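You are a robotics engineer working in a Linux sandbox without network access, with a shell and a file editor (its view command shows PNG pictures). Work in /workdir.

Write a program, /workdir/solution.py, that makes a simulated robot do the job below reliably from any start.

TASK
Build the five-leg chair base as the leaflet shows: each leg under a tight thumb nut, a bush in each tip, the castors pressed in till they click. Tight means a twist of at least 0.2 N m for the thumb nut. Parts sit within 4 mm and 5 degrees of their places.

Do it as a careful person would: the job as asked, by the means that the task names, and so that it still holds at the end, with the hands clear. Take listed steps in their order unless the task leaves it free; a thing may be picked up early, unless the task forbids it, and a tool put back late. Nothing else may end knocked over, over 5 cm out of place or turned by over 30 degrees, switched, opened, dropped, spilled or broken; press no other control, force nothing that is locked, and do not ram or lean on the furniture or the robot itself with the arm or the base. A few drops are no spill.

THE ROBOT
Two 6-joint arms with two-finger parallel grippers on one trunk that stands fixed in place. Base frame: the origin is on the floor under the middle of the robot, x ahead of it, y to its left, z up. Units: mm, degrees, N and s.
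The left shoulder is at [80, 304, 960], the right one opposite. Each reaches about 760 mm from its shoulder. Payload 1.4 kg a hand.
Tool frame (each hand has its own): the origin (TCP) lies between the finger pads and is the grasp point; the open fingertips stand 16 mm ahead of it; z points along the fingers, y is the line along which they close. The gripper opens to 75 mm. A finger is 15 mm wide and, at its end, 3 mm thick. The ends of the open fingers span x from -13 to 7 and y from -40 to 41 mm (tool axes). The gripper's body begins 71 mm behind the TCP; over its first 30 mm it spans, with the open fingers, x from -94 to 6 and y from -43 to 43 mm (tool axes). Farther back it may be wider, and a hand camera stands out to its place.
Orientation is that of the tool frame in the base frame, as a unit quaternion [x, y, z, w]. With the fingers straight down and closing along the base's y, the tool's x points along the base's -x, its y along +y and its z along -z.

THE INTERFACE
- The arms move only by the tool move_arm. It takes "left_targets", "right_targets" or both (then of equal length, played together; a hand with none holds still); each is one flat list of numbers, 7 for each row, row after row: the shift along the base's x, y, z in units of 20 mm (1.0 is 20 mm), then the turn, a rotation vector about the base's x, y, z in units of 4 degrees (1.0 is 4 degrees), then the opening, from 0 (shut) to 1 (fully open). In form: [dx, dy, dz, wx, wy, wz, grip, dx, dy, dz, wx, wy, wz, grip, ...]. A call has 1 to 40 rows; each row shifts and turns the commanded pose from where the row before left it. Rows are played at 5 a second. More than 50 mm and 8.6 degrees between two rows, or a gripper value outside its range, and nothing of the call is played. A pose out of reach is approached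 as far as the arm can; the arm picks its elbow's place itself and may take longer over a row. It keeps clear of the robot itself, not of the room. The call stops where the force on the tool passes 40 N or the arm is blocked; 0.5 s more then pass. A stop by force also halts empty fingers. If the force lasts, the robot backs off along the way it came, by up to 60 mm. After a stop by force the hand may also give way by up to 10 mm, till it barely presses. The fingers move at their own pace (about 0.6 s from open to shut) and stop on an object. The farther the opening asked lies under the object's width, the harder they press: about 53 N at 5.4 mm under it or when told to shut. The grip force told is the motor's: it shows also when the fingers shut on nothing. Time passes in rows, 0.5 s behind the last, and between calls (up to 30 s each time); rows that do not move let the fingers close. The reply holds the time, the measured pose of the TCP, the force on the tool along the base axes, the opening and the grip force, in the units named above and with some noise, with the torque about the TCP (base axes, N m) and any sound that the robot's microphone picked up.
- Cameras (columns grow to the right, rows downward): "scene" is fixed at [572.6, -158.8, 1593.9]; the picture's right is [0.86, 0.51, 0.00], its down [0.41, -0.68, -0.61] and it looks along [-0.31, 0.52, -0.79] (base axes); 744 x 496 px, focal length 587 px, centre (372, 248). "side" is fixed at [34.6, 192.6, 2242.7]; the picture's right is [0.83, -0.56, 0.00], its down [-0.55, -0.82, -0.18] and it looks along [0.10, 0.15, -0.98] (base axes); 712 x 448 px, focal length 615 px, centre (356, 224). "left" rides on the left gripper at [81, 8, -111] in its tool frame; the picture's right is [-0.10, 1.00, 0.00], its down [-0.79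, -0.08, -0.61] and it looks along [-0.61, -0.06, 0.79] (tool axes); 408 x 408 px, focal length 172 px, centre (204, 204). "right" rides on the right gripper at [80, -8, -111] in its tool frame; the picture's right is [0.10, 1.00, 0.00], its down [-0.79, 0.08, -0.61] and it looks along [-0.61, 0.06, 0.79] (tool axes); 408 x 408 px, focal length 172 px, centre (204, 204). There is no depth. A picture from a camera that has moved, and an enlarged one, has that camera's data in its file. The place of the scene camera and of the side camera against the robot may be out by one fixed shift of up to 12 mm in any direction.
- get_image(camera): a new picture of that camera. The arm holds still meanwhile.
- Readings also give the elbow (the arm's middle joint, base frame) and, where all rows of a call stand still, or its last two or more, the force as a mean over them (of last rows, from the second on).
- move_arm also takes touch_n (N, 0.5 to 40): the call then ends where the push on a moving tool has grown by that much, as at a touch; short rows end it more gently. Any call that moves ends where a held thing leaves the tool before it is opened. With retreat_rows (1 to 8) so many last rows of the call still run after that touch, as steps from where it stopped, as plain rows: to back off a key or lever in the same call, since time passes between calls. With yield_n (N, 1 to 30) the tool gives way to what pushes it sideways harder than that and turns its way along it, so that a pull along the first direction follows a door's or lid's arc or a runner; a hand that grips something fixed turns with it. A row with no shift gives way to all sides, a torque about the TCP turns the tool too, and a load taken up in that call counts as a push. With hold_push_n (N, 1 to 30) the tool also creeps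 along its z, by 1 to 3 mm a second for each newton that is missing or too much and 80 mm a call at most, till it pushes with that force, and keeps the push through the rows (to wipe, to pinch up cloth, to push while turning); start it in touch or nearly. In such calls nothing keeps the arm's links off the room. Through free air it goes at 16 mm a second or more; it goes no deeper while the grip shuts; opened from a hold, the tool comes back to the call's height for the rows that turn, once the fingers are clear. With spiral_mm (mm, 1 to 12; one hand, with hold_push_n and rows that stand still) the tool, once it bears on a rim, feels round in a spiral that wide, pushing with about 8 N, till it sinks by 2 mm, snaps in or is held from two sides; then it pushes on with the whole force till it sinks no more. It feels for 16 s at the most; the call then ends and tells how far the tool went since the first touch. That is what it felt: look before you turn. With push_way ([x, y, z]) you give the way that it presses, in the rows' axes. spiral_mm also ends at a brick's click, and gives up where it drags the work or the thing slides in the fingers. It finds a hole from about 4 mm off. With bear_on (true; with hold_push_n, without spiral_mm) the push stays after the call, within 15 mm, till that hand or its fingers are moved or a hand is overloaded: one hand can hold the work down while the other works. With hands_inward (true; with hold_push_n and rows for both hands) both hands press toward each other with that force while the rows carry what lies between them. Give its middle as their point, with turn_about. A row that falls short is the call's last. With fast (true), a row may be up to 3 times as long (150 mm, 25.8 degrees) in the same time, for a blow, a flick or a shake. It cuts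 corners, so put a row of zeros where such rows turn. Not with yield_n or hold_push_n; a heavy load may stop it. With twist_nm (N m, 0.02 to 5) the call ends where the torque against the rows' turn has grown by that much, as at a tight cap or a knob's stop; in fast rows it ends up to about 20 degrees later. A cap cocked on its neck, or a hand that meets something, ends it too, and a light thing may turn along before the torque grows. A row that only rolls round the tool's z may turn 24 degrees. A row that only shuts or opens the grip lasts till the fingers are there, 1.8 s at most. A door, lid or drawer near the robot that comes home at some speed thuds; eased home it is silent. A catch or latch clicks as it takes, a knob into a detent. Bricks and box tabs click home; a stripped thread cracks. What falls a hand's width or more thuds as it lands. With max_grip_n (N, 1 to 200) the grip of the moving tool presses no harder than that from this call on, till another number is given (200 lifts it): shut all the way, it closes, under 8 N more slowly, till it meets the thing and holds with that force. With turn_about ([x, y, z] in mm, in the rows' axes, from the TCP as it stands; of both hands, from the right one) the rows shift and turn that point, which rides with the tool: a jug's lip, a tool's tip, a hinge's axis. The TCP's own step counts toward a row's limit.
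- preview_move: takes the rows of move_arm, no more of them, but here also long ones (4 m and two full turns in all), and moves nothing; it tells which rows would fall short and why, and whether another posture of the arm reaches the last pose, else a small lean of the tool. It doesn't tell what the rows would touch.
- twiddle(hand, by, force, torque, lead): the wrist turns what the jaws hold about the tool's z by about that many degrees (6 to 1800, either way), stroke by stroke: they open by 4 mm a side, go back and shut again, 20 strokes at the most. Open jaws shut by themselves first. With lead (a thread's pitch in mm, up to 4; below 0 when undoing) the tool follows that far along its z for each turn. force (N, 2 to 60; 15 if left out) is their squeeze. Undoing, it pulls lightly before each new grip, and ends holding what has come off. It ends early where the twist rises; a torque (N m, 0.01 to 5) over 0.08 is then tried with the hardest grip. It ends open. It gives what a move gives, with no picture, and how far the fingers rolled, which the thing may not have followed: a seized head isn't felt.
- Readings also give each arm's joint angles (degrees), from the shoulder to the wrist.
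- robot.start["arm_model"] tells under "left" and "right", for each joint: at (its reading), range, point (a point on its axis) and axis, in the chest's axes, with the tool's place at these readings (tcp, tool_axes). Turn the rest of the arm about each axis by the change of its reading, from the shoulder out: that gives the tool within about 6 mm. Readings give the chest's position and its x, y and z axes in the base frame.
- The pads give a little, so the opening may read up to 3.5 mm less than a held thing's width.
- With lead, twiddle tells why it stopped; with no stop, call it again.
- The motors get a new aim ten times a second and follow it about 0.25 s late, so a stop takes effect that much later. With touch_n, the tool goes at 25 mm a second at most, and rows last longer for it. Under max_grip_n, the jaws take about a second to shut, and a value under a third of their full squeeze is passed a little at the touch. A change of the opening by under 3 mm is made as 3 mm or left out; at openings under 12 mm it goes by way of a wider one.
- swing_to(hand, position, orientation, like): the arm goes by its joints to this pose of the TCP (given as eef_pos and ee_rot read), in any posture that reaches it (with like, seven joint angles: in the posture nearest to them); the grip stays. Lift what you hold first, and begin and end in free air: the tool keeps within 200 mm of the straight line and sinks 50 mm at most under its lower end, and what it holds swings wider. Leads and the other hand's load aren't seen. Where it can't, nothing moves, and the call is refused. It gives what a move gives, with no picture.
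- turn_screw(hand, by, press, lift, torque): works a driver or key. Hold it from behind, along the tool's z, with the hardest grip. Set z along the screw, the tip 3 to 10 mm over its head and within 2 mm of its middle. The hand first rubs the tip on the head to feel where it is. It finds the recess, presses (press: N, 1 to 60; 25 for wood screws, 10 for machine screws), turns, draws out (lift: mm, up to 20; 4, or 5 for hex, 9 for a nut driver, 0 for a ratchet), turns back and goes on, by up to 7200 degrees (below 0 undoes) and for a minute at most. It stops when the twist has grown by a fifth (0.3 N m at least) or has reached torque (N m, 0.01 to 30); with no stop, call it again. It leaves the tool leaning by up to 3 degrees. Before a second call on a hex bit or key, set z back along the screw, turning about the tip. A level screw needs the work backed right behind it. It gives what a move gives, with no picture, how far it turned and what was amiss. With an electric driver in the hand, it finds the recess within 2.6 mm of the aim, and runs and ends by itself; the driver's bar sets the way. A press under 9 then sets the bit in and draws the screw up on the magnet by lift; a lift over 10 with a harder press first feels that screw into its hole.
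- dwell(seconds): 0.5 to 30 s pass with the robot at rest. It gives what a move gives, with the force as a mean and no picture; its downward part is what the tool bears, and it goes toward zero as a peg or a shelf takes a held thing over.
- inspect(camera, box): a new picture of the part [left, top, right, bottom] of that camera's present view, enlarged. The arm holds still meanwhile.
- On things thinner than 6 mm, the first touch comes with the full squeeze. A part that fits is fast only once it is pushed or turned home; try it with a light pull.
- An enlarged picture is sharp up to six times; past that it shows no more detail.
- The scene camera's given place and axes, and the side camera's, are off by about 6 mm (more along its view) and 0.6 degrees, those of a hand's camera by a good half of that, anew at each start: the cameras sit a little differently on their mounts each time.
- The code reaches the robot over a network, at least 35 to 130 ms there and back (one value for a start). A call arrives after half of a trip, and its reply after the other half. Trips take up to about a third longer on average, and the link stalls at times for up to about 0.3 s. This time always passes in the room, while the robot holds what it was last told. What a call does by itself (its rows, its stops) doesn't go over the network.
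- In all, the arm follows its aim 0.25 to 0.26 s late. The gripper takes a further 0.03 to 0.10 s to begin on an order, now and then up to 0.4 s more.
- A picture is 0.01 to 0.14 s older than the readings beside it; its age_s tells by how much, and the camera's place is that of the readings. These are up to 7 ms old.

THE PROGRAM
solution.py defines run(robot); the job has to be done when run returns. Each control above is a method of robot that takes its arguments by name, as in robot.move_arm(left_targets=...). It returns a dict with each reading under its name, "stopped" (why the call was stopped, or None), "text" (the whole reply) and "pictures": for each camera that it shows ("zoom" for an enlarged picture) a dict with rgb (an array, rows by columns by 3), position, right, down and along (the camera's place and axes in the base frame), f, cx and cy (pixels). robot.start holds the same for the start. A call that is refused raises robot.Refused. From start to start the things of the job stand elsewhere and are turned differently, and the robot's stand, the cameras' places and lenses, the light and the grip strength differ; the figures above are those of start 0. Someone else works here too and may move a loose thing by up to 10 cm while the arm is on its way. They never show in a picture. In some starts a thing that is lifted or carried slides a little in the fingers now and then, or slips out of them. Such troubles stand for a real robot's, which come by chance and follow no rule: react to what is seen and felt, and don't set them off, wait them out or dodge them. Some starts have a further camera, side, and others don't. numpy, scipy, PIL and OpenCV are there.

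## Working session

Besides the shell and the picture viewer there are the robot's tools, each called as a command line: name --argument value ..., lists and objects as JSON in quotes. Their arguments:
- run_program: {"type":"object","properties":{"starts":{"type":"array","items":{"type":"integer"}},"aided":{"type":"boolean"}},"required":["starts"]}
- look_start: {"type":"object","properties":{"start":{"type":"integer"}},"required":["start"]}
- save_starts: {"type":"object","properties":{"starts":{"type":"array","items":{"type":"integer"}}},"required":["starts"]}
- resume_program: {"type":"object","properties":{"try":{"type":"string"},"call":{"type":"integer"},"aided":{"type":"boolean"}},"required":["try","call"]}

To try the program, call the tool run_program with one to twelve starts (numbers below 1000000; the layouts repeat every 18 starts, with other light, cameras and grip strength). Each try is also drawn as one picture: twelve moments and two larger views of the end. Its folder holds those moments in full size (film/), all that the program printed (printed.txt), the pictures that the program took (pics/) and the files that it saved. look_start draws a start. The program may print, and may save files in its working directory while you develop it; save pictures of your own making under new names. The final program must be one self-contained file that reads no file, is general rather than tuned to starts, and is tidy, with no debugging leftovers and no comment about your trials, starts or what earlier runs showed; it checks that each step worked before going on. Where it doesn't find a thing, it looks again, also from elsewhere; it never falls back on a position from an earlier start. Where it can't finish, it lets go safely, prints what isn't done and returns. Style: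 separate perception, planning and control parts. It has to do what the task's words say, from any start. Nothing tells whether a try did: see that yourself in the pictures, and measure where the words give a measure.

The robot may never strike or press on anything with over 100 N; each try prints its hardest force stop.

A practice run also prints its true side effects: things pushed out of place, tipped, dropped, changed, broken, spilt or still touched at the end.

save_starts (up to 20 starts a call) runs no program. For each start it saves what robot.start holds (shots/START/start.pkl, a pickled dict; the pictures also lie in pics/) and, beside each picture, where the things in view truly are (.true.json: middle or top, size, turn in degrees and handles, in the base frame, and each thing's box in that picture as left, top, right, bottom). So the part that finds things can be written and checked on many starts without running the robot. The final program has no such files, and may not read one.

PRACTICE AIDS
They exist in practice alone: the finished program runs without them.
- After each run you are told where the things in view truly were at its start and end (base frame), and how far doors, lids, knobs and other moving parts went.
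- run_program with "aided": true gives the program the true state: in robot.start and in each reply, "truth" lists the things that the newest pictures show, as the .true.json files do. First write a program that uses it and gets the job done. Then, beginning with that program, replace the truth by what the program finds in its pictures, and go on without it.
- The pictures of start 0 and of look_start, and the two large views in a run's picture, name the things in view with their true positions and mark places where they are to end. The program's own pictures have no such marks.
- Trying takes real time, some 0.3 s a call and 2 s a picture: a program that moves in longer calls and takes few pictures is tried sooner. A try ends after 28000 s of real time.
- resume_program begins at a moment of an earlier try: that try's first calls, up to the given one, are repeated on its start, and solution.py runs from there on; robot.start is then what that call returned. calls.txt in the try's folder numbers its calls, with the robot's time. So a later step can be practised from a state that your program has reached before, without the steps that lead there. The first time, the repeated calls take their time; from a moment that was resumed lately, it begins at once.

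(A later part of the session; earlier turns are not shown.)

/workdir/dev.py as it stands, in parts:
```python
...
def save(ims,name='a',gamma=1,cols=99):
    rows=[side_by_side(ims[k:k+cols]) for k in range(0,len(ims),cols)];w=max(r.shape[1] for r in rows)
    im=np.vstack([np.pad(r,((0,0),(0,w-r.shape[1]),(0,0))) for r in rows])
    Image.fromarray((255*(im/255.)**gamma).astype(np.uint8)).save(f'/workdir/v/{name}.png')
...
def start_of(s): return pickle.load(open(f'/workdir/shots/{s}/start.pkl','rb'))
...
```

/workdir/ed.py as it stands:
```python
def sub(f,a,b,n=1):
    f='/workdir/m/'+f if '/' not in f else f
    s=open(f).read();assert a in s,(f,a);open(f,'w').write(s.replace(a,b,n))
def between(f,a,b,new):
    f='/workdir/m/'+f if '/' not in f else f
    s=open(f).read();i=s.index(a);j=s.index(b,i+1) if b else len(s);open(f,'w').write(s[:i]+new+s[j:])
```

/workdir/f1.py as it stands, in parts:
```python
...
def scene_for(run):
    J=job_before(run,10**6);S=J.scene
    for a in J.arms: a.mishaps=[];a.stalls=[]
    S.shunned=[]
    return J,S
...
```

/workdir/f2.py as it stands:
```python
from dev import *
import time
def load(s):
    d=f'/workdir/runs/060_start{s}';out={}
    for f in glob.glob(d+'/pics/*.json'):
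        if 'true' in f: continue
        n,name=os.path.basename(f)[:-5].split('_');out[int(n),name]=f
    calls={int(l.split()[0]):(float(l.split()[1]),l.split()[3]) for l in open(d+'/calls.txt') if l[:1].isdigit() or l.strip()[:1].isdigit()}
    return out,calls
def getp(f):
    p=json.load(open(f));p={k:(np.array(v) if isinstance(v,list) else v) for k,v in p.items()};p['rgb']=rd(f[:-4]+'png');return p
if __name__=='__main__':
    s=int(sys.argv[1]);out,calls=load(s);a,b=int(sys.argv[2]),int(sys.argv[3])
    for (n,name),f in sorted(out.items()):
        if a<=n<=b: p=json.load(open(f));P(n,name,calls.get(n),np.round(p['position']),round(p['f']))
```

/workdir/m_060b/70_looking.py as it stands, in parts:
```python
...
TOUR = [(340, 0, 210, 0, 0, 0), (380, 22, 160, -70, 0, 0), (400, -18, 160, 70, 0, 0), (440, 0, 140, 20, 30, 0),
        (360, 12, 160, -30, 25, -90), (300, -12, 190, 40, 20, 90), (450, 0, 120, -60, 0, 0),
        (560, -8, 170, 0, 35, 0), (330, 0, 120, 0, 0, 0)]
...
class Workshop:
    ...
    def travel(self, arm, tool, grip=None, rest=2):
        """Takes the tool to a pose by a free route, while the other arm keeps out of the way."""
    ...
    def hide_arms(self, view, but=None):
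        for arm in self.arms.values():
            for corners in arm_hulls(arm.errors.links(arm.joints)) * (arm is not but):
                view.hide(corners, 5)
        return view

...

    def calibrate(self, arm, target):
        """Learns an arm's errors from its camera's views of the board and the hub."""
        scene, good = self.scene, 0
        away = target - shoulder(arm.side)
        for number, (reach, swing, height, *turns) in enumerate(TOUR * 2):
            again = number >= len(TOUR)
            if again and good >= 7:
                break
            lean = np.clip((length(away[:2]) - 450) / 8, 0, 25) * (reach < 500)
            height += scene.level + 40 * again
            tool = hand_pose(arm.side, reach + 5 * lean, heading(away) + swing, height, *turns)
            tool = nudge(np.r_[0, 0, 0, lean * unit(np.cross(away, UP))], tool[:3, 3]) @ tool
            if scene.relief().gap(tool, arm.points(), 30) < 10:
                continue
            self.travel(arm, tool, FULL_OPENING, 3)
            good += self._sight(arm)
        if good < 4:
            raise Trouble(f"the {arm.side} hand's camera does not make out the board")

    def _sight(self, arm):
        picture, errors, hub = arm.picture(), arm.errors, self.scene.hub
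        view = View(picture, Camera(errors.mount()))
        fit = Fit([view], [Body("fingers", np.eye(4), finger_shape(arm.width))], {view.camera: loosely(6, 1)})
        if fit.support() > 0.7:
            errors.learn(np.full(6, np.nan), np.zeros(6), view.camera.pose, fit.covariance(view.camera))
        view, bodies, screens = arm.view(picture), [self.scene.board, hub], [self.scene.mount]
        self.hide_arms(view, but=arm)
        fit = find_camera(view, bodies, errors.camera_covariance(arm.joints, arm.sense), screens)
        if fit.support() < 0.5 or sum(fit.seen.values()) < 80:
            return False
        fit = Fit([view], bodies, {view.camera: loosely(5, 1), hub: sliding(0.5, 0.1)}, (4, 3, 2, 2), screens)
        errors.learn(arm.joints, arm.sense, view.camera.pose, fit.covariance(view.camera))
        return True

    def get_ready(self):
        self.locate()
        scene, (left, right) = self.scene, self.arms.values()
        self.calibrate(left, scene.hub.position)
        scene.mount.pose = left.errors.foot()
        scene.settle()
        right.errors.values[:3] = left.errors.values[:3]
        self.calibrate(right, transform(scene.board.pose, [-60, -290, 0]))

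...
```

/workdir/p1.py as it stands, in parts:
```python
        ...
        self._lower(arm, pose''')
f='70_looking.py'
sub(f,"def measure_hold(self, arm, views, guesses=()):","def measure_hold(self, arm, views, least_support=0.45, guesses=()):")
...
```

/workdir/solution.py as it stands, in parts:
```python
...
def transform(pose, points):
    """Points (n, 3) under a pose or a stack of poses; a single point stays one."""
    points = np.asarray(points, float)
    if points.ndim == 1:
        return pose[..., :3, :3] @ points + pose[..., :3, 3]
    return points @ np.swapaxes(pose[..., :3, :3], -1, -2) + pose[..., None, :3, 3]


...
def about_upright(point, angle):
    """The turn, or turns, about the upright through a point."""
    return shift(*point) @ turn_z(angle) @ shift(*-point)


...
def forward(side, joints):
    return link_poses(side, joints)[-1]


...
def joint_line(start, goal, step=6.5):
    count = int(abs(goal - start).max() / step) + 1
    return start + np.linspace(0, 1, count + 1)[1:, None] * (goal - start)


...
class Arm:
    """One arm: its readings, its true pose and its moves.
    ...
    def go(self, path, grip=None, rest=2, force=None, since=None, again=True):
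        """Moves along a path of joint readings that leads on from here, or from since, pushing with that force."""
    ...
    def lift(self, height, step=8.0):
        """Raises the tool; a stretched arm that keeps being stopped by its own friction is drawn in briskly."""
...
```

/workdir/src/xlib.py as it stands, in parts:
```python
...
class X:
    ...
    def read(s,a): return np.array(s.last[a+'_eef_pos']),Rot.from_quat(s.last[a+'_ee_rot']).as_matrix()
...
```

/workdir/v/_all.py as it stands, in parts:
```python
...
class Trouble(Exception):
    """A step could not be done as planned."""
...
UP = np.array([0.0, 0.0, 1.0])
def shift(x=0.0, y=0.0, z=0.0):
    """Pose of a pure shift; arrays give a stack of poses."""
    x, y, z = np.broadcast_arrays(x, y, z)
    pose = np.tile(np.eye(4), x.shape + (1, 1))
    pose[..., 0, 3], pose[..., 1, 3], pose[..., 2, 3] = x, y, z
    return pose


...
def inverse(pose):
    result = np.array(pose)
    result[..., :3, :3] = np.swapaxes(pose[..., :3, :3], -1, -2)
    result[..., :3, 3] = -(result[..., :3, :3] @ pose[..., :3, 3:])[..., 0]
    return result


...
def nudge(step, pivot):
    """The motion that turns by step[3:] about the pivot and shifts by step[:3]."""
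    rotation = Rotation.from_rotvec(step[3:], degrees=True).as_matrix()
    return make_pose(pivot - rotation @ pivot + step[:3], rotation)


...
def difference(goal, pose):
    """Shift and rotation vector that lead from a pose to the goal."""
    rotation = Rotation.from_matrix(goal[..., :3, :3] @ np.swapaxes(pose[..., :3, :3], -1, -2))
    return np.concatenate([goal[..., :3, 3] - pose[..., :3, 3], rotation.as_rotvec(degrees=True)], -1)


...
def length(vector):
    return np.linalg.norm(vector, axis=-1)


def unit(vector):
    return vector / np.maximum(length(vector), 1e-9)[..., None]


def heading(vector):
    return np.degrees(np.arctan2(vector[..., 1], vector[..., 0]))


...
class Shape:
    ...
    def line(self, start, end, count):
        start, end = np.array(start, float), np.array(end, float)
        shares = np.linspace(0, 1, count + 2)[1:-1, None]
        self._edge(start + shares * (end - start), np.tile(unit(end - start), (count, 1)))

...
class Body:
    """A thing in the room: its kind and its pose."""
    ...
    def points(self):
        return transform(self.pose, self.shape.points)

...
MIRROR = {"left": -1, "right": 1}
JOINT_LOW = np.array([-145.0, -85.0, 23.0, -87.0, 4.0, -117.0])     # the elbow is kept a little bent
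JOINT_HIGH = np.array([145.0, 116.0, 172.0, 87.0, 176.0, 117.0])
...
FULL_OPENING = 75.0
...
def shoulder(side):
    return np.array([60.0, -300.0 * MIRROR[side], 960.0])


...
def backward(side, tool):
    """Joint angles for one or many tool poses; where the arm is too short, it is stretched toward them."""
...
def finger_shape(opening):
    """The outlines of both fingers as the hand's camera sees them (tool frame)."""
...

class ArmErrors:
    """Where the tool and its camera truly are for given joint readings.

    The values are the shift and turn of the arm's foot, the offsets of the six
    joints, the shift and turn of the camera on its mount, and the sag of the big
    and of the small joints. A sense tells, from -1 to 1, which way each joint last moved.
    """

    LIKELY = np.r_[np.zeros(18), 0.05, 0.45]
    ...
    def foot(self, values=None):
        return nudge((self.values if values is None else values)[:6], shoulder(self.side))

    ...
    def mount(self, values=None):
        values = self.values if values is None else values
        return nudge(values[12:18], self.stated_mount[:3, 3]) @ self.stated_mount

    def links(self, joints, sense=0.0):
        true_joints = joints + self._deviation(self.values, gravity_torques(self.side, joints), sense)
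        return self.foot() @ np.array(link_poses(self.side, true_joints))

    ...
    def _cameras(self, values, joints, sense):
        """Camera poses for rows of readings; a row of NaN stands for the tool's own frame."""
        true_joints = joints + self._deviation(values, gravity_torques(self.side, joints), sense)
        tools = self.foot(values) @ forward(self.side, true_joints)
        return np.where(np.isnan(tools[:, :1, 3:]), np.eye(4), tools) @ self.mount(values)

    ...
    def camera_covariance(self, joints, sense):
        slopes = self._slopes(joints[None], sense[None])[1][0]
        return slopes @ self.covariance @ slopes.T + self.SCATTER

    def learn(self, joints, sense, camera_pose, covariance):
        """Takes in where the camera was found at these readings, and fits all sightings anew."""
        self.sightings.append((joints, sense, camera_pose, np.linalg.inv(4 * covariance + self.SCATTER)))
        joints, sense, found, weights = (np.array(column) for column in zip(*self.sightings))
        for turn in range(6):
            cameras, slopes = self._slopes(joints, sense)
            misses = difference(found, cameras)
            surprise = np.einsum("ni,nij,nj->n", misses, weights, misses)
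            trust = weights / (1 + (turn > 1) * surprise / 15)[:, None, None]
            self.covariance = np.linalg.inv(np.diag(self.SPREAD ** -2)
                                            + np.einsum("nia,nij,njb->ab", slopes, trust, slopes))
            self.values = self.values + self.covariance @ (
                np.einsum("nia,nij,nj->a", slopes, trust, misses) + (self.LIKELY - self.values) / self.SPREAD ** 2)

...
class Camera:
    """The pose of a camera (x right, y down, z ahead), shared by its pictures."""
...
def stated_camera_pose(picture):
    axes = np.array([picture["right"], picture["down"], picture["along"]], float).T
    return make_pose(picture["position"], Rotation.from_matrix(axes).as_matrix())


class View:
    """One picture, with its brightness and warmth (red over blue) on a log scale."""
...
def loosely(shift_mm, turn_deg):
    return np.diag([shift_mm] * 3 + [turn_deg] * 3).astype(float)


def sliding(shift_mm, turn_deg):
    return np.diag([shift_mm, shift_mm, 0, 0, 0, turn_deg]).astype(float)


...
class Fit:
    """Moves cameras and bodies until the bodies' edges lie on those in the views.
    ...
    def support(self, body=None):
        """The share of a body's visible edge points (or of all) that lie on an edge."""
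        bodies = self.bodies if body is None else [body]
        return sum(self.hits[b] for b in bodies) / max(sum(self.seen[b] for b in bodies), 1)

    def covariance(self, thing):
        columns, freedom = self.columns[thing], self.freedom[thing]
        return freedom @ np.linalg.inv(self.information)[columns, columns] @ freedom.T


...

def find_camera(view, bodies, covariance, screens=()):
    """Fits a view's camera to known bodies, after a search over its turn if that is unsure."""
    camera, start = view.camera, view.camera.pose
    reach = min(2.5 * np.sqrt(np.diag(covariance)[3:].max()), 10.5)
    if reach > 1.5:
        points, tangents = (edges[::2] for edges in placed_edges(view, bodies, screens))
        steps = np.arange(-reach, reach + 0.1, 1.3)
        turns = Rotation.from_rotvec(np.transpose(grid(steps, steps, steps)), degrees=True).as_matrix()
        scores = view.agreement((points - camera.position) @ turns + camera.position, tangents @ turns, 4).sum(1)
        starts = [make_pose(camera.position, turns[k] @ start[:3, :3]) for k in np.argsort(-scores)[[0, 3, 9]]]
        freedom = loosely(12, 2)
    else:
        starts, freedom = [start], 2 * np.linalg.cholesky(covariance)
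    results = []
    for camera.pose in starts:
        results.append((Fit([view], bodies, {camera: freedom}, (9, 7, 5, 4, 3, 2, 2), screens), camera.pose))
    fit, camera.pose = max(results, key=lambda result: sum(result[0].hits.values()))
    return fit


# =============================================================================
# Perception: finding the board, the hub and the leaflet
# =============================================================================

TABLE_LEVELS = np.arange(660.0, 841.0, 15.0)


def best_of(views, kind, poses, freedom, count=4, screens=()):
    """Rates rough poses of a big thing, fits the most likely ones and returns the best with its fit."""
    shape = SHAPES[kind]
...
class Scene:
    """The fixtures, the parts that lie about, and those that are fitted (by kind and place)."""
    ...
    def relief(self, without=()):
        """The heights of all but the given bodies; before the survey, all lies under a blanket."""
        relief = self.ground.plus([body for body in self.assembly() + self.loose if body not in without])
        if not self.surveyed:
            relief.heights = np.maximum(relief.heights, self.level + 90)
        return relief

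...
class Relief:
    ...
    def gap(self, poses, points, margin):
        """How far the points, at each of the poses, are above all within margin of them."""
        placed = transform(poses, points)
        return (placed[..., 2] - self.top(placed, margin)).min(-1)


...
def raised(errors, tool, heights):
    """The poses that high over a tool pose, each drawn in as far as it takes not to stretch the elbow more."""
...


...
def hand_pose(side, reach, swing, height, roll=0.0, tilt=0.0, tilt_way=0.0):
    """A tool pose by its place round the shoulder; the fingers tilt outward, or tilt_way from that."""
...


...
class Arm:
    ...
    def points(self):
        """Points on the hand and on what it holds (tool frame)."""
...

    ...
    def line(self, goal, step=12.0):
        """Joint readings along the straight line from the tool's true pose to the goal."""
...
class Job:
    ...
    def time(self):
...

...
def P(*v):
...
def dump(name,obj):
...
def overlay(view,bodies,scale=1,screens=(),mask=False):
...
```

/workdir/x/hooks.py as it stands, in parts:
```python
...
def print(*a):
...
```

```bash
cd /workdir && grep -l "^def find_camera" m/*.py && python - <<'E'
from ed import *
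import glob,os
f=[os.path.basename(x) for x in glob.glob('m/*.py') if 'def find_camera' in open(x).read()][0]
sub(f,'''    fit, camera.pose = max(results, key=lambda result: sum(result[0].hits.values()))
    return fit
''','''    fit, camera.pose = max(results, key=lambda result: sum(result[0].hits.values()))
    return fit


def find_lost_camera(view, bodies, screens):
    """Fits a view's camera from several places round its own; a shift and a turn look much alike from one."""
    camera, start, results = view.camera, view.camera.pose, []
    for way in np.r_[np.zeros((1, 3)), 13 * np.eye(3), -13 * np.eye(3)]:
        camera.pose = shift(*way) @ start
        results.append((find_camera(view, bodies, loosely(12, 1.9) ** 2, screens), camera.pose))
    fit, camera.pose = max(results, key=lambda result: sum(result[0].hits.values()))
    return fit
''')
f=[os.path.basename(x) for x in glob.glob('m/*.py') if 'class ArmErrors' in open(x).read()][0]
sub(f,'''    def learn(self, joints''','''    def misfit(self):
        """How far, in the median, the camera was found from where the values have it."""
        joints, sense, found, _ = (np.array(column) for column in zip(*self.sightings))
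        misses = difference(found, self._cameras(self.values, joints, sense))[:, :3]
        return np.median(length(misses)[~np.isnan(joints[:, 0])])

    def forget_arm(self):
        """Keeps only the sightings that tell how the camera sits on the hand."""
        self.sightings = [sighting for sighting in self.sightings if np.isnan(sighting[0][0])]

    def learn(self, joints''')
f='70_looking.py'
between(f,'    def calibrate(self','    def get_ready(self','''    def calibrate(self, arm, target):
        """Learns an arm's errors from its camera's views of the board and the hub, anew if these disagree."""
        scene, errors, shots, good = self.scene, arm.errors, [], 0
        away, bodies = target - shoulder(arm.side), [scene.board, scene.hub]
        for number, (reach, swing, height, *turns) in enumerate(TOUR * 2):
            again = number >= len(TOUR)
            if again and good >= 7:
                break
            lean = np.clip((length(away[:2]) - 450) / 8, 0, 25) * (reach < 500)
            height += scene.level + 40 * again
            tool = hand_pose(arm.side, reach + 5 * lean, heading(away) + swing, height, *turns)
            tool = nudge(np.r_[0, 0, 0, lean * unit(np.cross(away, UP))], tool[:3, 3]) @ tool
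            if scene.relief().gap(tool, arm.points(), 30) < 10:
                continue
            self.travel(arm, tool, FULL_OPENING, 3)
            view = self._sight(arm)
            shots.append((view, arm.joints, arm.sense))
            fit = find_camera(view, bodies, errors.camera_covariance(arm.joints, arm.sense), [scene.mount])
            good += self._learn(errors, fit, *shots[-1])
        for _ in range(3):
            if good >= 7 and errors.misfit() < 2.2:
                break
            good = self._relearn(errors, shots)
        if good < 4:
            raise Trouble(f"the {arm.side} hand's camera does not make out the board")

    def _sight(self, arm):
        """A view of the hand's camera, whose seat on the hand is first told from the fingers in it."""
        picture, errors = arm.picture(), arm.errors
        view = View(picture, Camera(errors.mount()))
        fit = Fit([view], [Body("fingers", np.eye(4), finger_shape(arm.width))], {view.camera: loosely(6, 1)})
        if fit.support() > 0.7:
            errors.learn(np.full(6, np.nan), np.zeros(6), view.camera.pose, fit.covariance(view.camera))
        return self.hide_arms(arm.view(picture), but=arm)

    def _learn(self, errors, fit, view, joints, sense):
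        """Learns from a view whose camera has been fitted roughly, and tells whether it was good enough for that."""
        if fit.support() < 0.5 or sum(fit.seen.values()) < 80:
            return False
        freedom = {view.camera: loosely(5, 1), self.scene.hub: sliding(0.5, 0.1)}
        fit = Fit([view], fit.bodies, freedom, (4, 3, 2, 2), [self.scene.mount])
        errors.learn(joints, sense, view.camera.pose, fit.covariance(view.camera))
        return True

    def _relearn(self, errors, shots):
        """Learns from all the views anew, each searched widely; returns how many were good."""
        scene, fits = self.scene, []
        for view, joints, sense in shots:
            view.camera.pose = errors.links(joints, sense)[-1] @ errors.mount()
            fits.append(find_lost_camera(view, [scene.board, scene.hub], [scene.mount]))
        errors.forget_arm()
        return sum(self._learn(errors, fit, *shot) for fit, shot in zip(fits, shots))

''')
E
cat > f8.py <<'E'
from f2 import *
from f1 import scene_for
import time
s=int(sys.argv[1]);out,calls=load(s)
b,h,l,c=pickle.load(open(f'v/loc{s}.pkl','rb'));J,_=scene_for('051_start88');W=J.shop
S=W.scene=Scene(Body('board',b),Body('hub',h),Body('leaflet',l))
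NOM={sd:W.arms[sd].errors.stated_mount for sd in MIRROR}
def setarm(arm,p):
    q=backward(arm.side,stated_camera_pose(p)@inverse(NOM[arm.side]));arm.sense=np.sign(q-arm.joints);arm.joints=q;arm.width=75;arm.correction=np.eye(4);arm.picture=lambda:p
W.hide_arms=lambda view,but=None:view
ims=[]
def res(E): return np.round([length(difference(cp,E._cameras(E.values,q[None],se[None])[0])[:3]) for q,se,cp,w in E.sightings if not np.isnan(q[0])],1)
for sd in MIRROR:
    arm=W.arms[sd];E=arm.errors=ArmErrors(sd,NOM[sd]);shots=[];sup=[]
    if sd=='right': arm.errors.values[:3]=W.arms['left'].errors.values[:3];S.mount.pose=W.arms['left'].errors.foot()
    for k in sorted(out):
        if 0<k[0]<61 and k[1]==sd:
            p=getp(out[k]);setarm(arm,p);v=W._sight(arm);shots.append((v,arm.joints,arm.sense))
            fit=find_camera(v,[S.board,S.hub],E.camera_covariance(arm.joints,arm.sense),[S.mount]);W._learn(E,fit,*shots[-1]);sup.append(fit.support())
    P(sd,'misfit',round(E.misfit(),1),res(E),np.round(sup,2),np.round(E.values[:6],1))
    for _ in range(2):
        t=time.time();g=W._relearn(E,shots);P('  relearn',g,round(E.misfit(),1),res(E),np.round([Fit([v],[S.board,S.hub],{}).support() for v,_,_ in shots],2),np.round(E.values[:6],1),round(time.time()-t),np.round(S.hub.position-S.board.position,1))
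pickle.dump({sd:W.arms[sd].errors.__dict__ for sd in MIRROR},open(f'v/err{s}.pkl','wb'))
arm=W.arms['right']
for n in map(int,sys.argv[2:]):
    p=getp(out[n,'right']);setarm(arm,p);v=arm.view(p);ims.append(overlay(v,[S.board]))
if ims: save(ims+[overlay(v,[S.board,S.hub]) for v,_,_ in shots[:5]],cols=4,gamma=0.8)
E
(python f8.py 142 918 954 1281 > v/o1.txt 2>&1 & python f8.py 136 > v/o2.txt 2>&1; wait); cat v/o1.txt v/o2.txt
```

```text
m/30_vision.py
left misfit 1.4 [17.9  1.8  4.   1.   0.4  0.2  1.   1.8] [0.65 0.91 0.75 0.93 0.87 0.91 0.91 0.86] [ 1.6 27.5 -5.3  0.4 -0.2  0.1]
  relearn 8 1.1 [1.3 1.9 1.4 0.9 0.4 0.3 0.7 1.8] [0.87 0.91 0.91 0.9  0.85 0.91 0.91 0.87] [ 1.7 26.9 -6.8  0.3 -0.2  0.1] 14 [12.6  1.   0. ]
  relearn 8 1.1 [1.3 1.9 1.4 0.9 0.5 0.3 0.8 1.8] [0.87 0.92 0.91 0.9  0.86 0.91 0.91 0.86] [ 1.7 26.9 -6.8  0.3 -0.2  0.1] 17 [12.6  1.1  0. ]
right misfit 6.6 [ 8.2 13.7  5.   2.   3.7 10.7] [0.61 0.56 0.62 0.41 0.56 0.49 0.33 0.35 0.63 0.72] [12.6 20.6 -4.   0.8 -0.1 -0.1]
  relearn 10 1.1 [1.1 1.4 2.7 0.5 0.6 1.  1.8 0.6 0.9 1.1] [0.9  0.9  0.75 0.78 0.82 0.82 0.83 0.81 0.89 0.91] [18.4 23.7 -8.   0.1 -0.5  0.1] 18 [12.5  0.   0. ]
  relearn 10 0.9 [0.9 1.5 2.6 0.5 0.7 1.  2.1 0.7 0.7 1. ] [0.91 0.9  0.75 0.78 0.82 0.8  0.83 0.8  0.9  0.91] [18.1 23.4 -7.6 -0.  -0.5  0.1] 18 [12.5  0.1  0. ]
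left misfit 1.3 [1.1 2.3 1.4 1.3 1.3 0.9 3.4 4.  1.1] [0.78 0.77 0.78 0.86 0.8  0.83 0.88 0.9  0.73] [20.8  6.6  2.8  0.4 -0.1  0. ]
  relearn 9 1.3 [0.9 2.3 1.3 1.3 1.3 1.  3.3 4.1 1.1] [0.78 0.76 0.75 0.77 0.78 0.85 0.85 0.89 0.73] [20.8  6.9  3.   0.4 -0.1  0. ] 18 [12.9  1.4  0. ]
  relearn 9 1.3 [0.9 2.2 1.3 1.3 1.3 1.  3.3 3.9 1. ] [0.78 0.77 0.76 0.78 0.78 0.84 0.85 0.89 0.73] [20.7  6.9  3.   0.4 -0.1  0. ] 17 [12.9  1.3  0. ]
right misfit 1.4 [1.4 0.7 3.7 1.1 0.9 1.4 0.6 1.4 1.6] [0.81 0.81 0.66 0.72 0.79 0.73 0.79 0.73 0.88] [-1.1  4.5  3.2 -0.1 -0.3  0. ]
  relearn 9 1.2 [1.2 0.5 5.2 1.1 0.8 1.3 0.6 1.4 1.8] [0.82 0.79 0.69 0.73 0.8  0.73 0.78 0.73 0.87] [-1.1  4.4  2.9 -0.1 -0.3  0. ] 16 [12.7  0.2  0. ]
  relearn 9 1.2 [1.2 0.4 4.7 1.1 0.9 1.5 0.6 1.4 1.8] [0.82 0.79 0.66 0.72 0.79 0.74 0.78 0.73 0.87] [-1.1  4.6  2.7 -0.1 -0.4  0. ] 16 [12.7  0.2  0. ]
```

View /workdir/v/a.png

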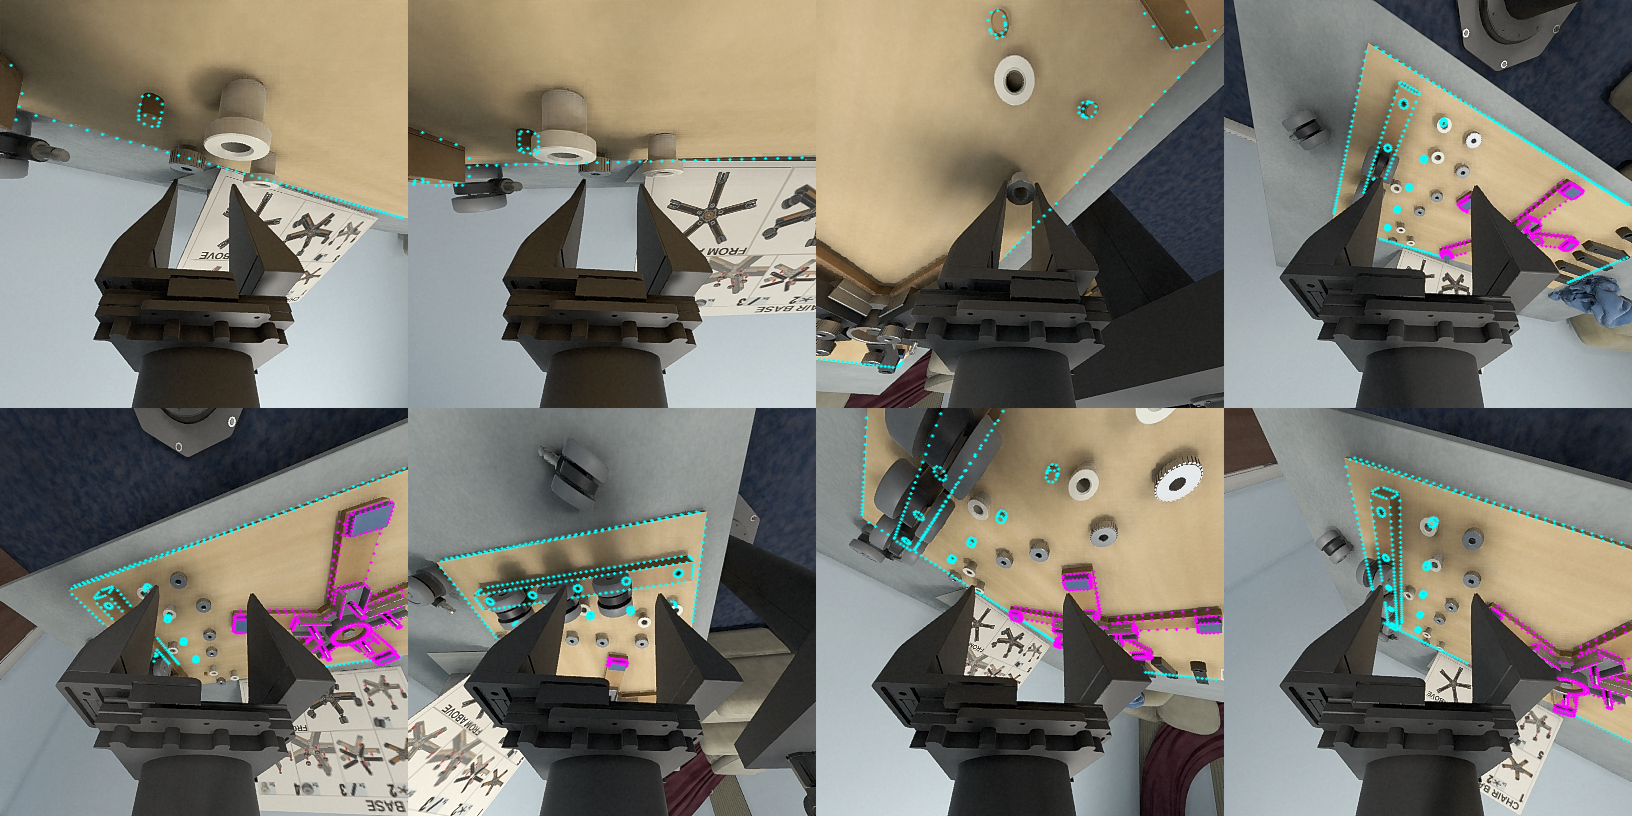

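```bash
cd /workdir && python - <<'E'
from ed import *
sub('70_looking.py','''            if good >= 7 and errors.misfit() < 2.2:
                break
            good = self._relearn(errors, shots)
''','''            good = self._relearn(errors, shots)
            if good >= 7 and errors.misfit() < 2.2:
                break
''')
sub('70_looking.py','views of the board and the hub, anew if these disagree.','views of the board and the hub, till these agree.')
E
sed -i 's/for _ in range(2):/for _ in range(1):/' f8.py
(python f8.py 132 > v/o1.txt 2>&1; python f8.py 139 >> v/o1.txt 2>&1) & python f8.py 140 > v/o2.txt 2>&1; python - <<'E'
from f2 import *
from f1 import scene_for
J,_=scene_for('051_start86');arm=J.shop.arms['left'];out,calls=load(140)
for n in (1512,1533,1539,1542):
    k=[k for k in out if k[0]==n][0];p=getp(out[k]);T=stated_camera_pose(p)@inverse(arm.errors.stated_mount);q=backward('left',T)
    P(k,np.round(q,1),np.round(T[:3,3]),np.round(T[:3,2],2))
P(JOINT_LOW,JOINT_HIGH)
arm.errors.__dict__.update(pickle.load(open('v/err140.pkl','rb'))['left']);arm.joints=q;arm.correction=np.eye(4)
P(np.round(arm.line(raised(arm.errors,arm.tool,50),8),1))
P(np.round([l[:3,3] for l in arm.errors.links(q)]))
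S=start_of(0);P([(j['range']) for j in S['arm_model']['left']['joints']] if 'joints' in S['arm_model']['left'] else S['arm_model']['left'])
E
wait; cat v/o1.txt v/o2.txt; grep -h "^def backward" -A28 m/*.py; grep -h "^def within_limits" -A4 m/*.py; grep -rh "out of reach" runs/05[13]*/printed.txt | cut -c1-400 | head -5
```

```text
(1512, 'left') [ 17.5  -5.6 128.4  56.8 103.5  71.9] [270. 232. 895.] [ 0.08  0.22 -0.97]
(1533, 'left') [ 26.1  -5.5 128.2  58.8 112.   83.7] [269. 222. 896.] [ 0.14  0.35 -0.93]
(1539, 'left') [ 26.5  -2.8 133.6  50.5 112.1  84.1] [268. 221. 865.] [ 0.15  0.35 -0.93]
(1542, 'left') [ 26.7  -2.1 134.6  49.1 112.3  84.8] [267. 221. 858.] [ 0.15  0.35 -0.92]
[-145.  -85.   23.  -87.    4. -117.] [145. 116. 172.  87. 176. 117.]
[[ 26.7  -3.1 133.6  51.  112.3  84.7]
 [ 26.7  -3.9 132.5  52.9 112.3  84.7]
 [ 26.7  -4.6 131.4  54.7 112.3  84.7]
 [ 26.6  -5.3 130.2  56.5 112.3  84.7]
 [ 26.6  -5.9 129.   58.3 112.3  84.7]
 [ 26.6  -6.5 127.8  60.1 112.3  84.7]
 [ 26.6  -7.  126.6  61.9 112.3  84.7]]
[[  81.  300.  961.]
 [  99.  291.  961.]
 [  90.  294. 1225.]
 [ 288.  198. 1102.]
 [ 281.  202. 1028.]
 [ 281.  202. 1028.]
 [ 272.  227.  858.]]
{'at': [-10.99, 6.25, 0.0, 99.54, 73.92, 90.75, -11.96], 'range': [[-148.0, 173.0], [-88.0, 118.0], [0.0, 0.0], [2.0, 175.0], [-88.0, 88.0], [2.0, 178.0], [-118.0, 118.0]], 'point': [[60.0, 300.0, -40.9], [79.6, 303.8, 0.0], [79.6, 303.8, 0.0], [107.9, 309.3, 262.4], [355.3, 357.3, 253.5], [394.5, 365.0, 179.7], [355.8, 357.9, 144.2]], 'axis': [[0.0, 0.0, -1.0], [-0.1906, 0.9817, 0.0], [0.0, 0.0, 0.0], [-0.1906, 0.9817, 0.0], [-0.1906, 0.9817, 0.0], [0.9816, 0.1906, 0.005], [-0.0025, -0.0137, 0.9999]], 'slides': [False, False, False, False, False, False, False], 'tcp': [312.1, 360.5, 13.1], 'tool_axes': [[-0.9999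, 0.0169, -0.0022], [0.0169, 0.9998, 0.0138], [0.0025, 0.0137, -0.9999]]}
left misfit 1.3 [1.  2.6 1.3 1.7 1.1 1.  1.4 0.8 1.3] [0.71 0.74 0.73 0.79 0.7  0.75 0.79 0.93 0.65] [-13.4  -7.2   5.5  -0.2  -0.6  -0.1]
  relearn 9 1.3 [0.8 2.8 1.3 1.8 1.1 1.1 1.3 0.6 1.3] [0.7  0.72 0.74 0.75 0.68 0.75 0.71 0.95 0.67] [-13.4  -7.    5.3  -0.2  -0.6  -0.1] 19 [13.1  0.9  0. ]
right misfit 0.9 [1.4 0.6 1.  0.5 1.3 0.9 0.5 0.8 1.4] [0.82 0.85 0.74 0.81 0.8  0.78 0.77 0.83 0.86] [-21.   -6.8   3.7  -0.2  -0.7   0. ]
  relearn 9 0.8 [1.2 0.7 0.8 0.5 1.3 0.8 0.6 0.7 1.4] [0.81 0.86 0.75 0.82 0.81 0.78 0.78 0.81 0.86] [-21.   -6.7   3.5  -0.2  -0.7   0. ] 18 [12.9  0.   0. ]
left misfit 1.9 [0.8 1.9 1.3 2.1 1.4 2.1 2.1 2.1 1.8] [0.69 0.7  0.75 0.76 0.67 0.71 0.81 0.88 0.67] [-20.7  -4.6   8.9  -0.1  -0.4  -0. ]
  relearn 9 2.0 [0.9 2.3 1.4 2.4 1.4 1.6 2.1 3.4 2. ] [0.68 0.68 0.67 0.7  0.65 0.71 0.7  0.85 0.67] [-21.1  -4.8   8.4  -0.2  -0.5  -0. ] 19 [13.1  1.6  0. ]
right misfit 1.0 [2.  0.7 1.1 0.6 1.  1.8 0.6 0.7 1.3] [0.85 0.87 0.78 0.81 0.82 0.8  0.82 0.84 0.88] [ -2.  -10.7   5.8  -0.1  -0.8   0.1]
  relearn 9 1.1 [1.4 0.8 1.1 0.6 1.1 1.7 0.6 0.7 1.4] [0.84 0.87 0.77 0.81 0.82 0.8  0.82 0.84 0.87] [ -1.8 -10.7   5.4  -0.1  -0.8   0.1] 18 [13.1  0.1  0. ]
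left misfit 1.4 [2.2 1.4 1.5 1.2 1.  1.2 2.5 2.7 1.1] [0.85 0.89 0.9  0.91 0.87 0.88 0.91 0.9  0.84] [21.1 -0.5  1.4  0.3 -0.1  0.1]
  relearn 9 1.5 [1.7 1.6 1.5 1.2 1.  1.3 2.4 2.7 1.1] [0.85 0.88 0.89 0.88 0.86 0.87 0.92 0.9  0.84] [21.  -0.2  1.2  0.3 -0.   0.1] 20 [12.8  0.9  0. ]
right misfit 1.4 [2.6 0.5 2.7 1.2 1.  3.7 1.4 1.6 1.4] [0.79 0.8  0.59 0.73 0.73 0.71 0.73 0.79 0.76] [14.4 -6.8  5.5 -0.3 -0.6  0. ]
  relearn 9 1.6 [2.6 0.4 3.3 1.2 1.1 3.5 1.4 1.7 1.6] [0.8  0.79 0.6  0.73 0.72 0.71 0.73 0.75 0.76] [14.6 -6.8  5.3 -0.3 -0.7  0. ] 17 [12.9 -0.3  0. ]
def backward(side, tool):
    """Joint angles for one or many tool poses; where the arm is too short, it is stretched toward them."""
    mirror = MIRROR[side]
    wrist = transform(tool, -WRIST_TO_TCP) - shoulder(side)
    swing = heading(wrist)
    local = turn_z(-swing) @ tool
    lean = -np.degrees(np.arcsin(np.clip(local[..., 1, 2], -1, 1)))
    pitch = np.degrees(np.arctan2(local[..., 0, 2], local[..., 2, 2])) % 360
    roll = heading((inverse(turn_y(pitch) @ turn_x(lean)) @ local)[..., :3, 0])
    out = length(wrist[..., :2]) - 20 - WRIST_LINK * np.sin(np.radians(pitch))
    up = wrist[..., 2] - WRIST_LINK * np.cos(np.radians(pitch))
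    forearm = np.hypot(*FOREARM)
    cos = (out ** 2 + up ** 2 - UPPER_ARM ** 2 - forearm ** 2) / (2 * UPPER_ARM * forearm)
    bend = np.arccos(np.clip(cos, -1, 1))
    lift = np.degrees(np.arctan2(out, up)
                      - np.arctan2(forearm * np.sin(bend), UPPER_ARM + forearm * np.cos(bend)))
    elbow = np.degrees(bend + np.arctan2(-FOREARM[0], FOREARM[1]))
    return np.stack([mirror * swing, lift, elbow, pitch - lift - elbow,
                     90 + mirror * lean, mirror * roll], -1)


def within_limits(joints):
    """Joint angles that can be held and leave the tool as nearly as may be where these put it."""
    too_straight = np.maximum(JOINT_LOW[2] - joints[..., 2:3], 0)
    return np.clip(joints + too_straight * [0, -0.49, 1, -0.51, 0, 0], JOINT_LOW, JOINT_HIGH)


def joint_axes(side, links):
    mirror = MIRROR[side]
def within_limits(joints):
    """Joint angles that can be held and leave the tool as nearly as may be where these put it."""
    too_straight = np.maximum(JOINT_LOW[2] - joints[..., 2:3], 0)
    return np.clip(joints + too_straight * [0, -0.49, 1, -0.51, 0, 0], JOINT_LOW, JOINT_HIGH)
```

```bash
cd /workdir && cat build.py | head -20; cat > x/t.py <<'E'
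def run(robot):
    class R:
        def __getattr__(s,n):
            f=getattr(robot,n)
            if n in('start','Refused'): return f
            def g(**k):
                r=f(**k)
                if 'reach' in r['text'] or r['stopped']: print('   >>',n,r['stopped'],r['text'][:500].replace('\n',' | '))
                return r
            return g
    pic=robot.get_image(camera='left')['pictures']['left']
    arm=Arm(R(),'left',pic)
    q=np.array([26.7,-2.1,134.6,49.1,112.3,84.8]);T=forward('left',q)
    tip=np.array([258,250,790.])
    for ang in (-30,-45,-57):
        G=shift(z=-14)@about_upright(tip,ang)@T
        print('ang',ang,np.round(backward('left',G),1),np.round(G[:3,3]),'cam',np.round(transform(G,[80,8,-111])))
        try:
            arm.go(joint_line(arm.joints,backward('left',shift(z=90)@T)))
            arm.go(joint_line(arm.joints,backward('left',shift(z=-14)@T)))
            arm.go(backward('left',shift(z=-14)@about_upright(tip,np.linspace(0,ang,12))@T))
            print('  at',np.round(arm.joints,1),np.round(arm.force,1))
            arm.lift(50)
            print('  lifted',np.round(arm.joints,1))
        except Trouble as t:
            print('  trouble',t,np.round(arm.joints,1))
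            try:
                out=unit((arm.tool[:3,3]-shoulder('left'))*[1,1,0])
                arm.go(arm.line(shift(*50*(out+UP))@arm.tool,8));print('  outward ok',np.round(arm.joints,1))
            except Trouble as t: print('  outward trouble',t,np.round(arm.joints,1))
E
cp solution.py v/solution_060.py; python build.py x/t.py; sed -n 1,8p runs/060_start140/calls.txt
```

```text
import sys,glob,os
src=''.join(open(f).read() for f in sorted(glob.glob('/workdir/m/*.py')))
if len(sys.argv)>1: src+='\n'+open('/workdir/devrun.py').read()+'\n'+''.join(open(f).read()+'\n' for f in sys.argv[1:])
open('/workdir/solution.py','w').write(src)
compile(src,'solution.py','exec')
1 0.8 s swing_to
2 1.6 s swing_to
3 4.4 s move_arm
4 7.7 s move_arm
5 7.8 s get_image
6 8.0 s get_image
7 13.7 s swing_to
8 17.4 s move_arm
```

resume_program --try "060_start140" --call 7

```text
start 140: the program ran to its end; ended at 46 s after 14 calls; force stops 0; side effects: none; picture: runs/061_start140/film.png
truly, at the start (base frame, mm): base hub middle [490.0, 200.0, 779.0], turned -90.0 degrees; base leg middle [345.0, 544.0, 760.0], turned -90.0 degrees; castor bush middle [310.0, -109.0, 760.0], turned -117.0 degrees; base leg middle [409.0, 544.0, 760.0], turned -90.0 degrees; castor bush middle [377.0, -109.0, 760.0], turned 138.0 degrees; base leg middle [473.0, 544.0, 760.0], turned -90.0 degrees; castor bush middle [459.0, -123.0, 760.0], turned -113.0 degrees; base leg middle [553.0, 562.0, 760.0], turned -93.0 degrees; castor bush middle [750.0, -60.0, 751.0], turned -167.0 degrees; base leg middle [601.0, 544.0, 760.0], turned -90.0 degrees; castor bush middle [720.0, 4.0, 750.0], turned 119.0 degrees; thumb nut middle [319.0, -63.0, 757.0], turned -179.0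 degrees; braked castor middle [340.0, -180.0, 788.0], turned 0.0 degrees; thumb nut middle [376.0, -60.0, 757.0], turned -33.0 degrees; braked castor middle [416.0, -180.0, 788.0], turned 0.0 degrees; thumb nut middle [444.0, -40.0, 757.0], turned -16.0 degrees
truly, at the end (base frame, mm): base hub middle [490.0, 200.0, 779.0], turned -90.0 degrees; base leg middle [345.0, 544.0, 760.0], turned -90.0 degrees; castor bush middle [310.0, -109.0, 760.0], turned -117.0 degrees; base leg middle [409.0, 544.0, 760.0], turned -90.0 degrees; castor bush middle [377.0, -109.0, 760.0], turned 138.0 degrees; base leg middle [473.0, 544.0, 760.0], turned -90.0 degrees; castor bush middle [459.0, -123.0, 760.0], turned -113.0 degrees; base leg middle [553.0, 562.0, 760.0], turned -93.0 degrees; castor bush middle [750.0, -60.0, 751.0], turned -167.0 degrees; base leg middle [601.0, 544.0, 760.0], turned -90.0 degrees; castor bush middle [720.0, 4.0, 750.0], turned 119.0 degrees; thumb nut middle [319.0, -63.0, 757.0], turned -179.0 degrees; braked castor middle [340.0, -180.0, 788.0], turned 0.0 degrees; thumb nut middle [376.0, -60.0, 757.0], turned -33.0 degrees; braked castor middle [416.0, -180.0, 788.0], turned 0.0 degrees; thumb nut middle [444.0, -40.0, 757.0], turned -16.0 degrees
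ang -30 [ 29.3  -9.4 144.9  35.1 110.4  55.4] [252. 220. 844.] cam [148. 168. 917.]
  at [ 29.6  -9.8 144.9  34.9 110.5  55.6] [ 4.4 -3.4  0.3]
  lifted [ 29.2 -16.1 136.7  48.8 110.5  55.3]
ang -45 [ 29.2 -14.3 149.   31.  107.3  39.8] [244. 223. 844.] cam [131. 199. 917.]
  at [ 29.2 -14.7 148.8  30.9 107.2  39.8] [ 2.6 -4.1  0.9]
  lifted [ 29.2 -21.3 140.3  45.4 107.2  39.5]
ang -57 [ 28.3 -18.3 151.9  28.5 103.7  26.9] [239. 226. 844.] cam [123. 227. 917.]
  at [ 28.2 -18.7 151.8  28.4 103.4  26.8] [ 2.2 -4.8  0.6]
  lifted [ 28.4 -25.  142.9  43.1 103.4  26.7]
```

```bash
cd /workdir; ls; wc -l m/*; cat ed.py; cat build.py
```

```text
build.py
cmd.py
cs.py
dev.py
devrun.py
e1.py
e2.py
e3.py
e4.py
e5.py
ed.py
exp1.py
exp2.py
exp3.py
exp4.py
f1.py
f2.py
f3.py
f4.py
f5.py
f6.py
f7.py
f8.py
f9.py
fit1.pkl
fit1.py
fit2.pkl
fit2.py
fit3.py
fit4.py
fit5.py
fit6.py
im.py
jl.py
kinfit.py
last.sh
m
m_033
m_034
m_044
m_051
m_052
m_053
m_060
m_060b
mon.sh
mont.py
p1.py
p2.py
pics
plot.py
rt.py
runs
shots
show.py
solution.py
src
st.py
start0
t1.py
t10.py
t11.py
t12.py
t13.py
t14.py
t15.py
t16.py
t17.py
t18.py
t19.py
t2.py
t20.py
t21.py
t22.py
t23.py
t24.py
t25.py
t26.py
t27.py
t28.py
t29.py
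t3.py
t30.py
t31.py
t32.py
t33.py
t34.py
t35.py
t36.py
t37.py
t38.py
t39.py
t4.py
t40.py
t41.py
t42.py
t43.py
t44.py
t45.py
t46.py
t47.py
t48.py
t49.py
t5.py
t50.py
t51.py
t52.py
t53.py
t54.py
t55.py
t56.py
t57.py
t58.py
t59.py
t6.py
t60.py
t61.py
t62.py
t63.py
t7.py
t8.py
t9.py
tab.py
tr.py
v
x
    21 m/00_head.py
   104 m/10_geometry.py
   402 m/20_models.py
    78 m/25_errors.py
   354 m/30_vision.py
    64 m/35_search.py
   369 m/40_parts.py
   155 m/45_scene.py
    88 m/50_space.py
   438 m/55_grasps.py
   247 m/60_control.py
   329 m/70_looking.py
   400 m/75_skills.py
   169 m/80_job.py
  3218 total
def sub(f,a,b,n=1):
    f='/workdir/m/'+f if '/' not in f else f
    s=open(f).read();assert a in s,(f,a);open(f,'w').write(s.replace(a,b,n))
def between(f,a,b,new):
    f='/workdir/m/'+f if '/' not in f else f
    s=open(f).read();i=s.index(a);j=s.index(b,i+1) if b else len(s);open(f,'w').write(s[:i]+new+s[j:])
import sys,glob,os
src=''.join(open(f).read() for f in sorted(glob.glob('/workdir/m/*.py')))
if len(sys.argv)>1: src+='\n'+open('/workdir/devrun.py').read()+'\n'+''.join(open(f).read()+'\n' for f in sys.argv[1:])
open('/workdir/solution.py','w').write(src)
compile(src,'solution.py','exec')
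```

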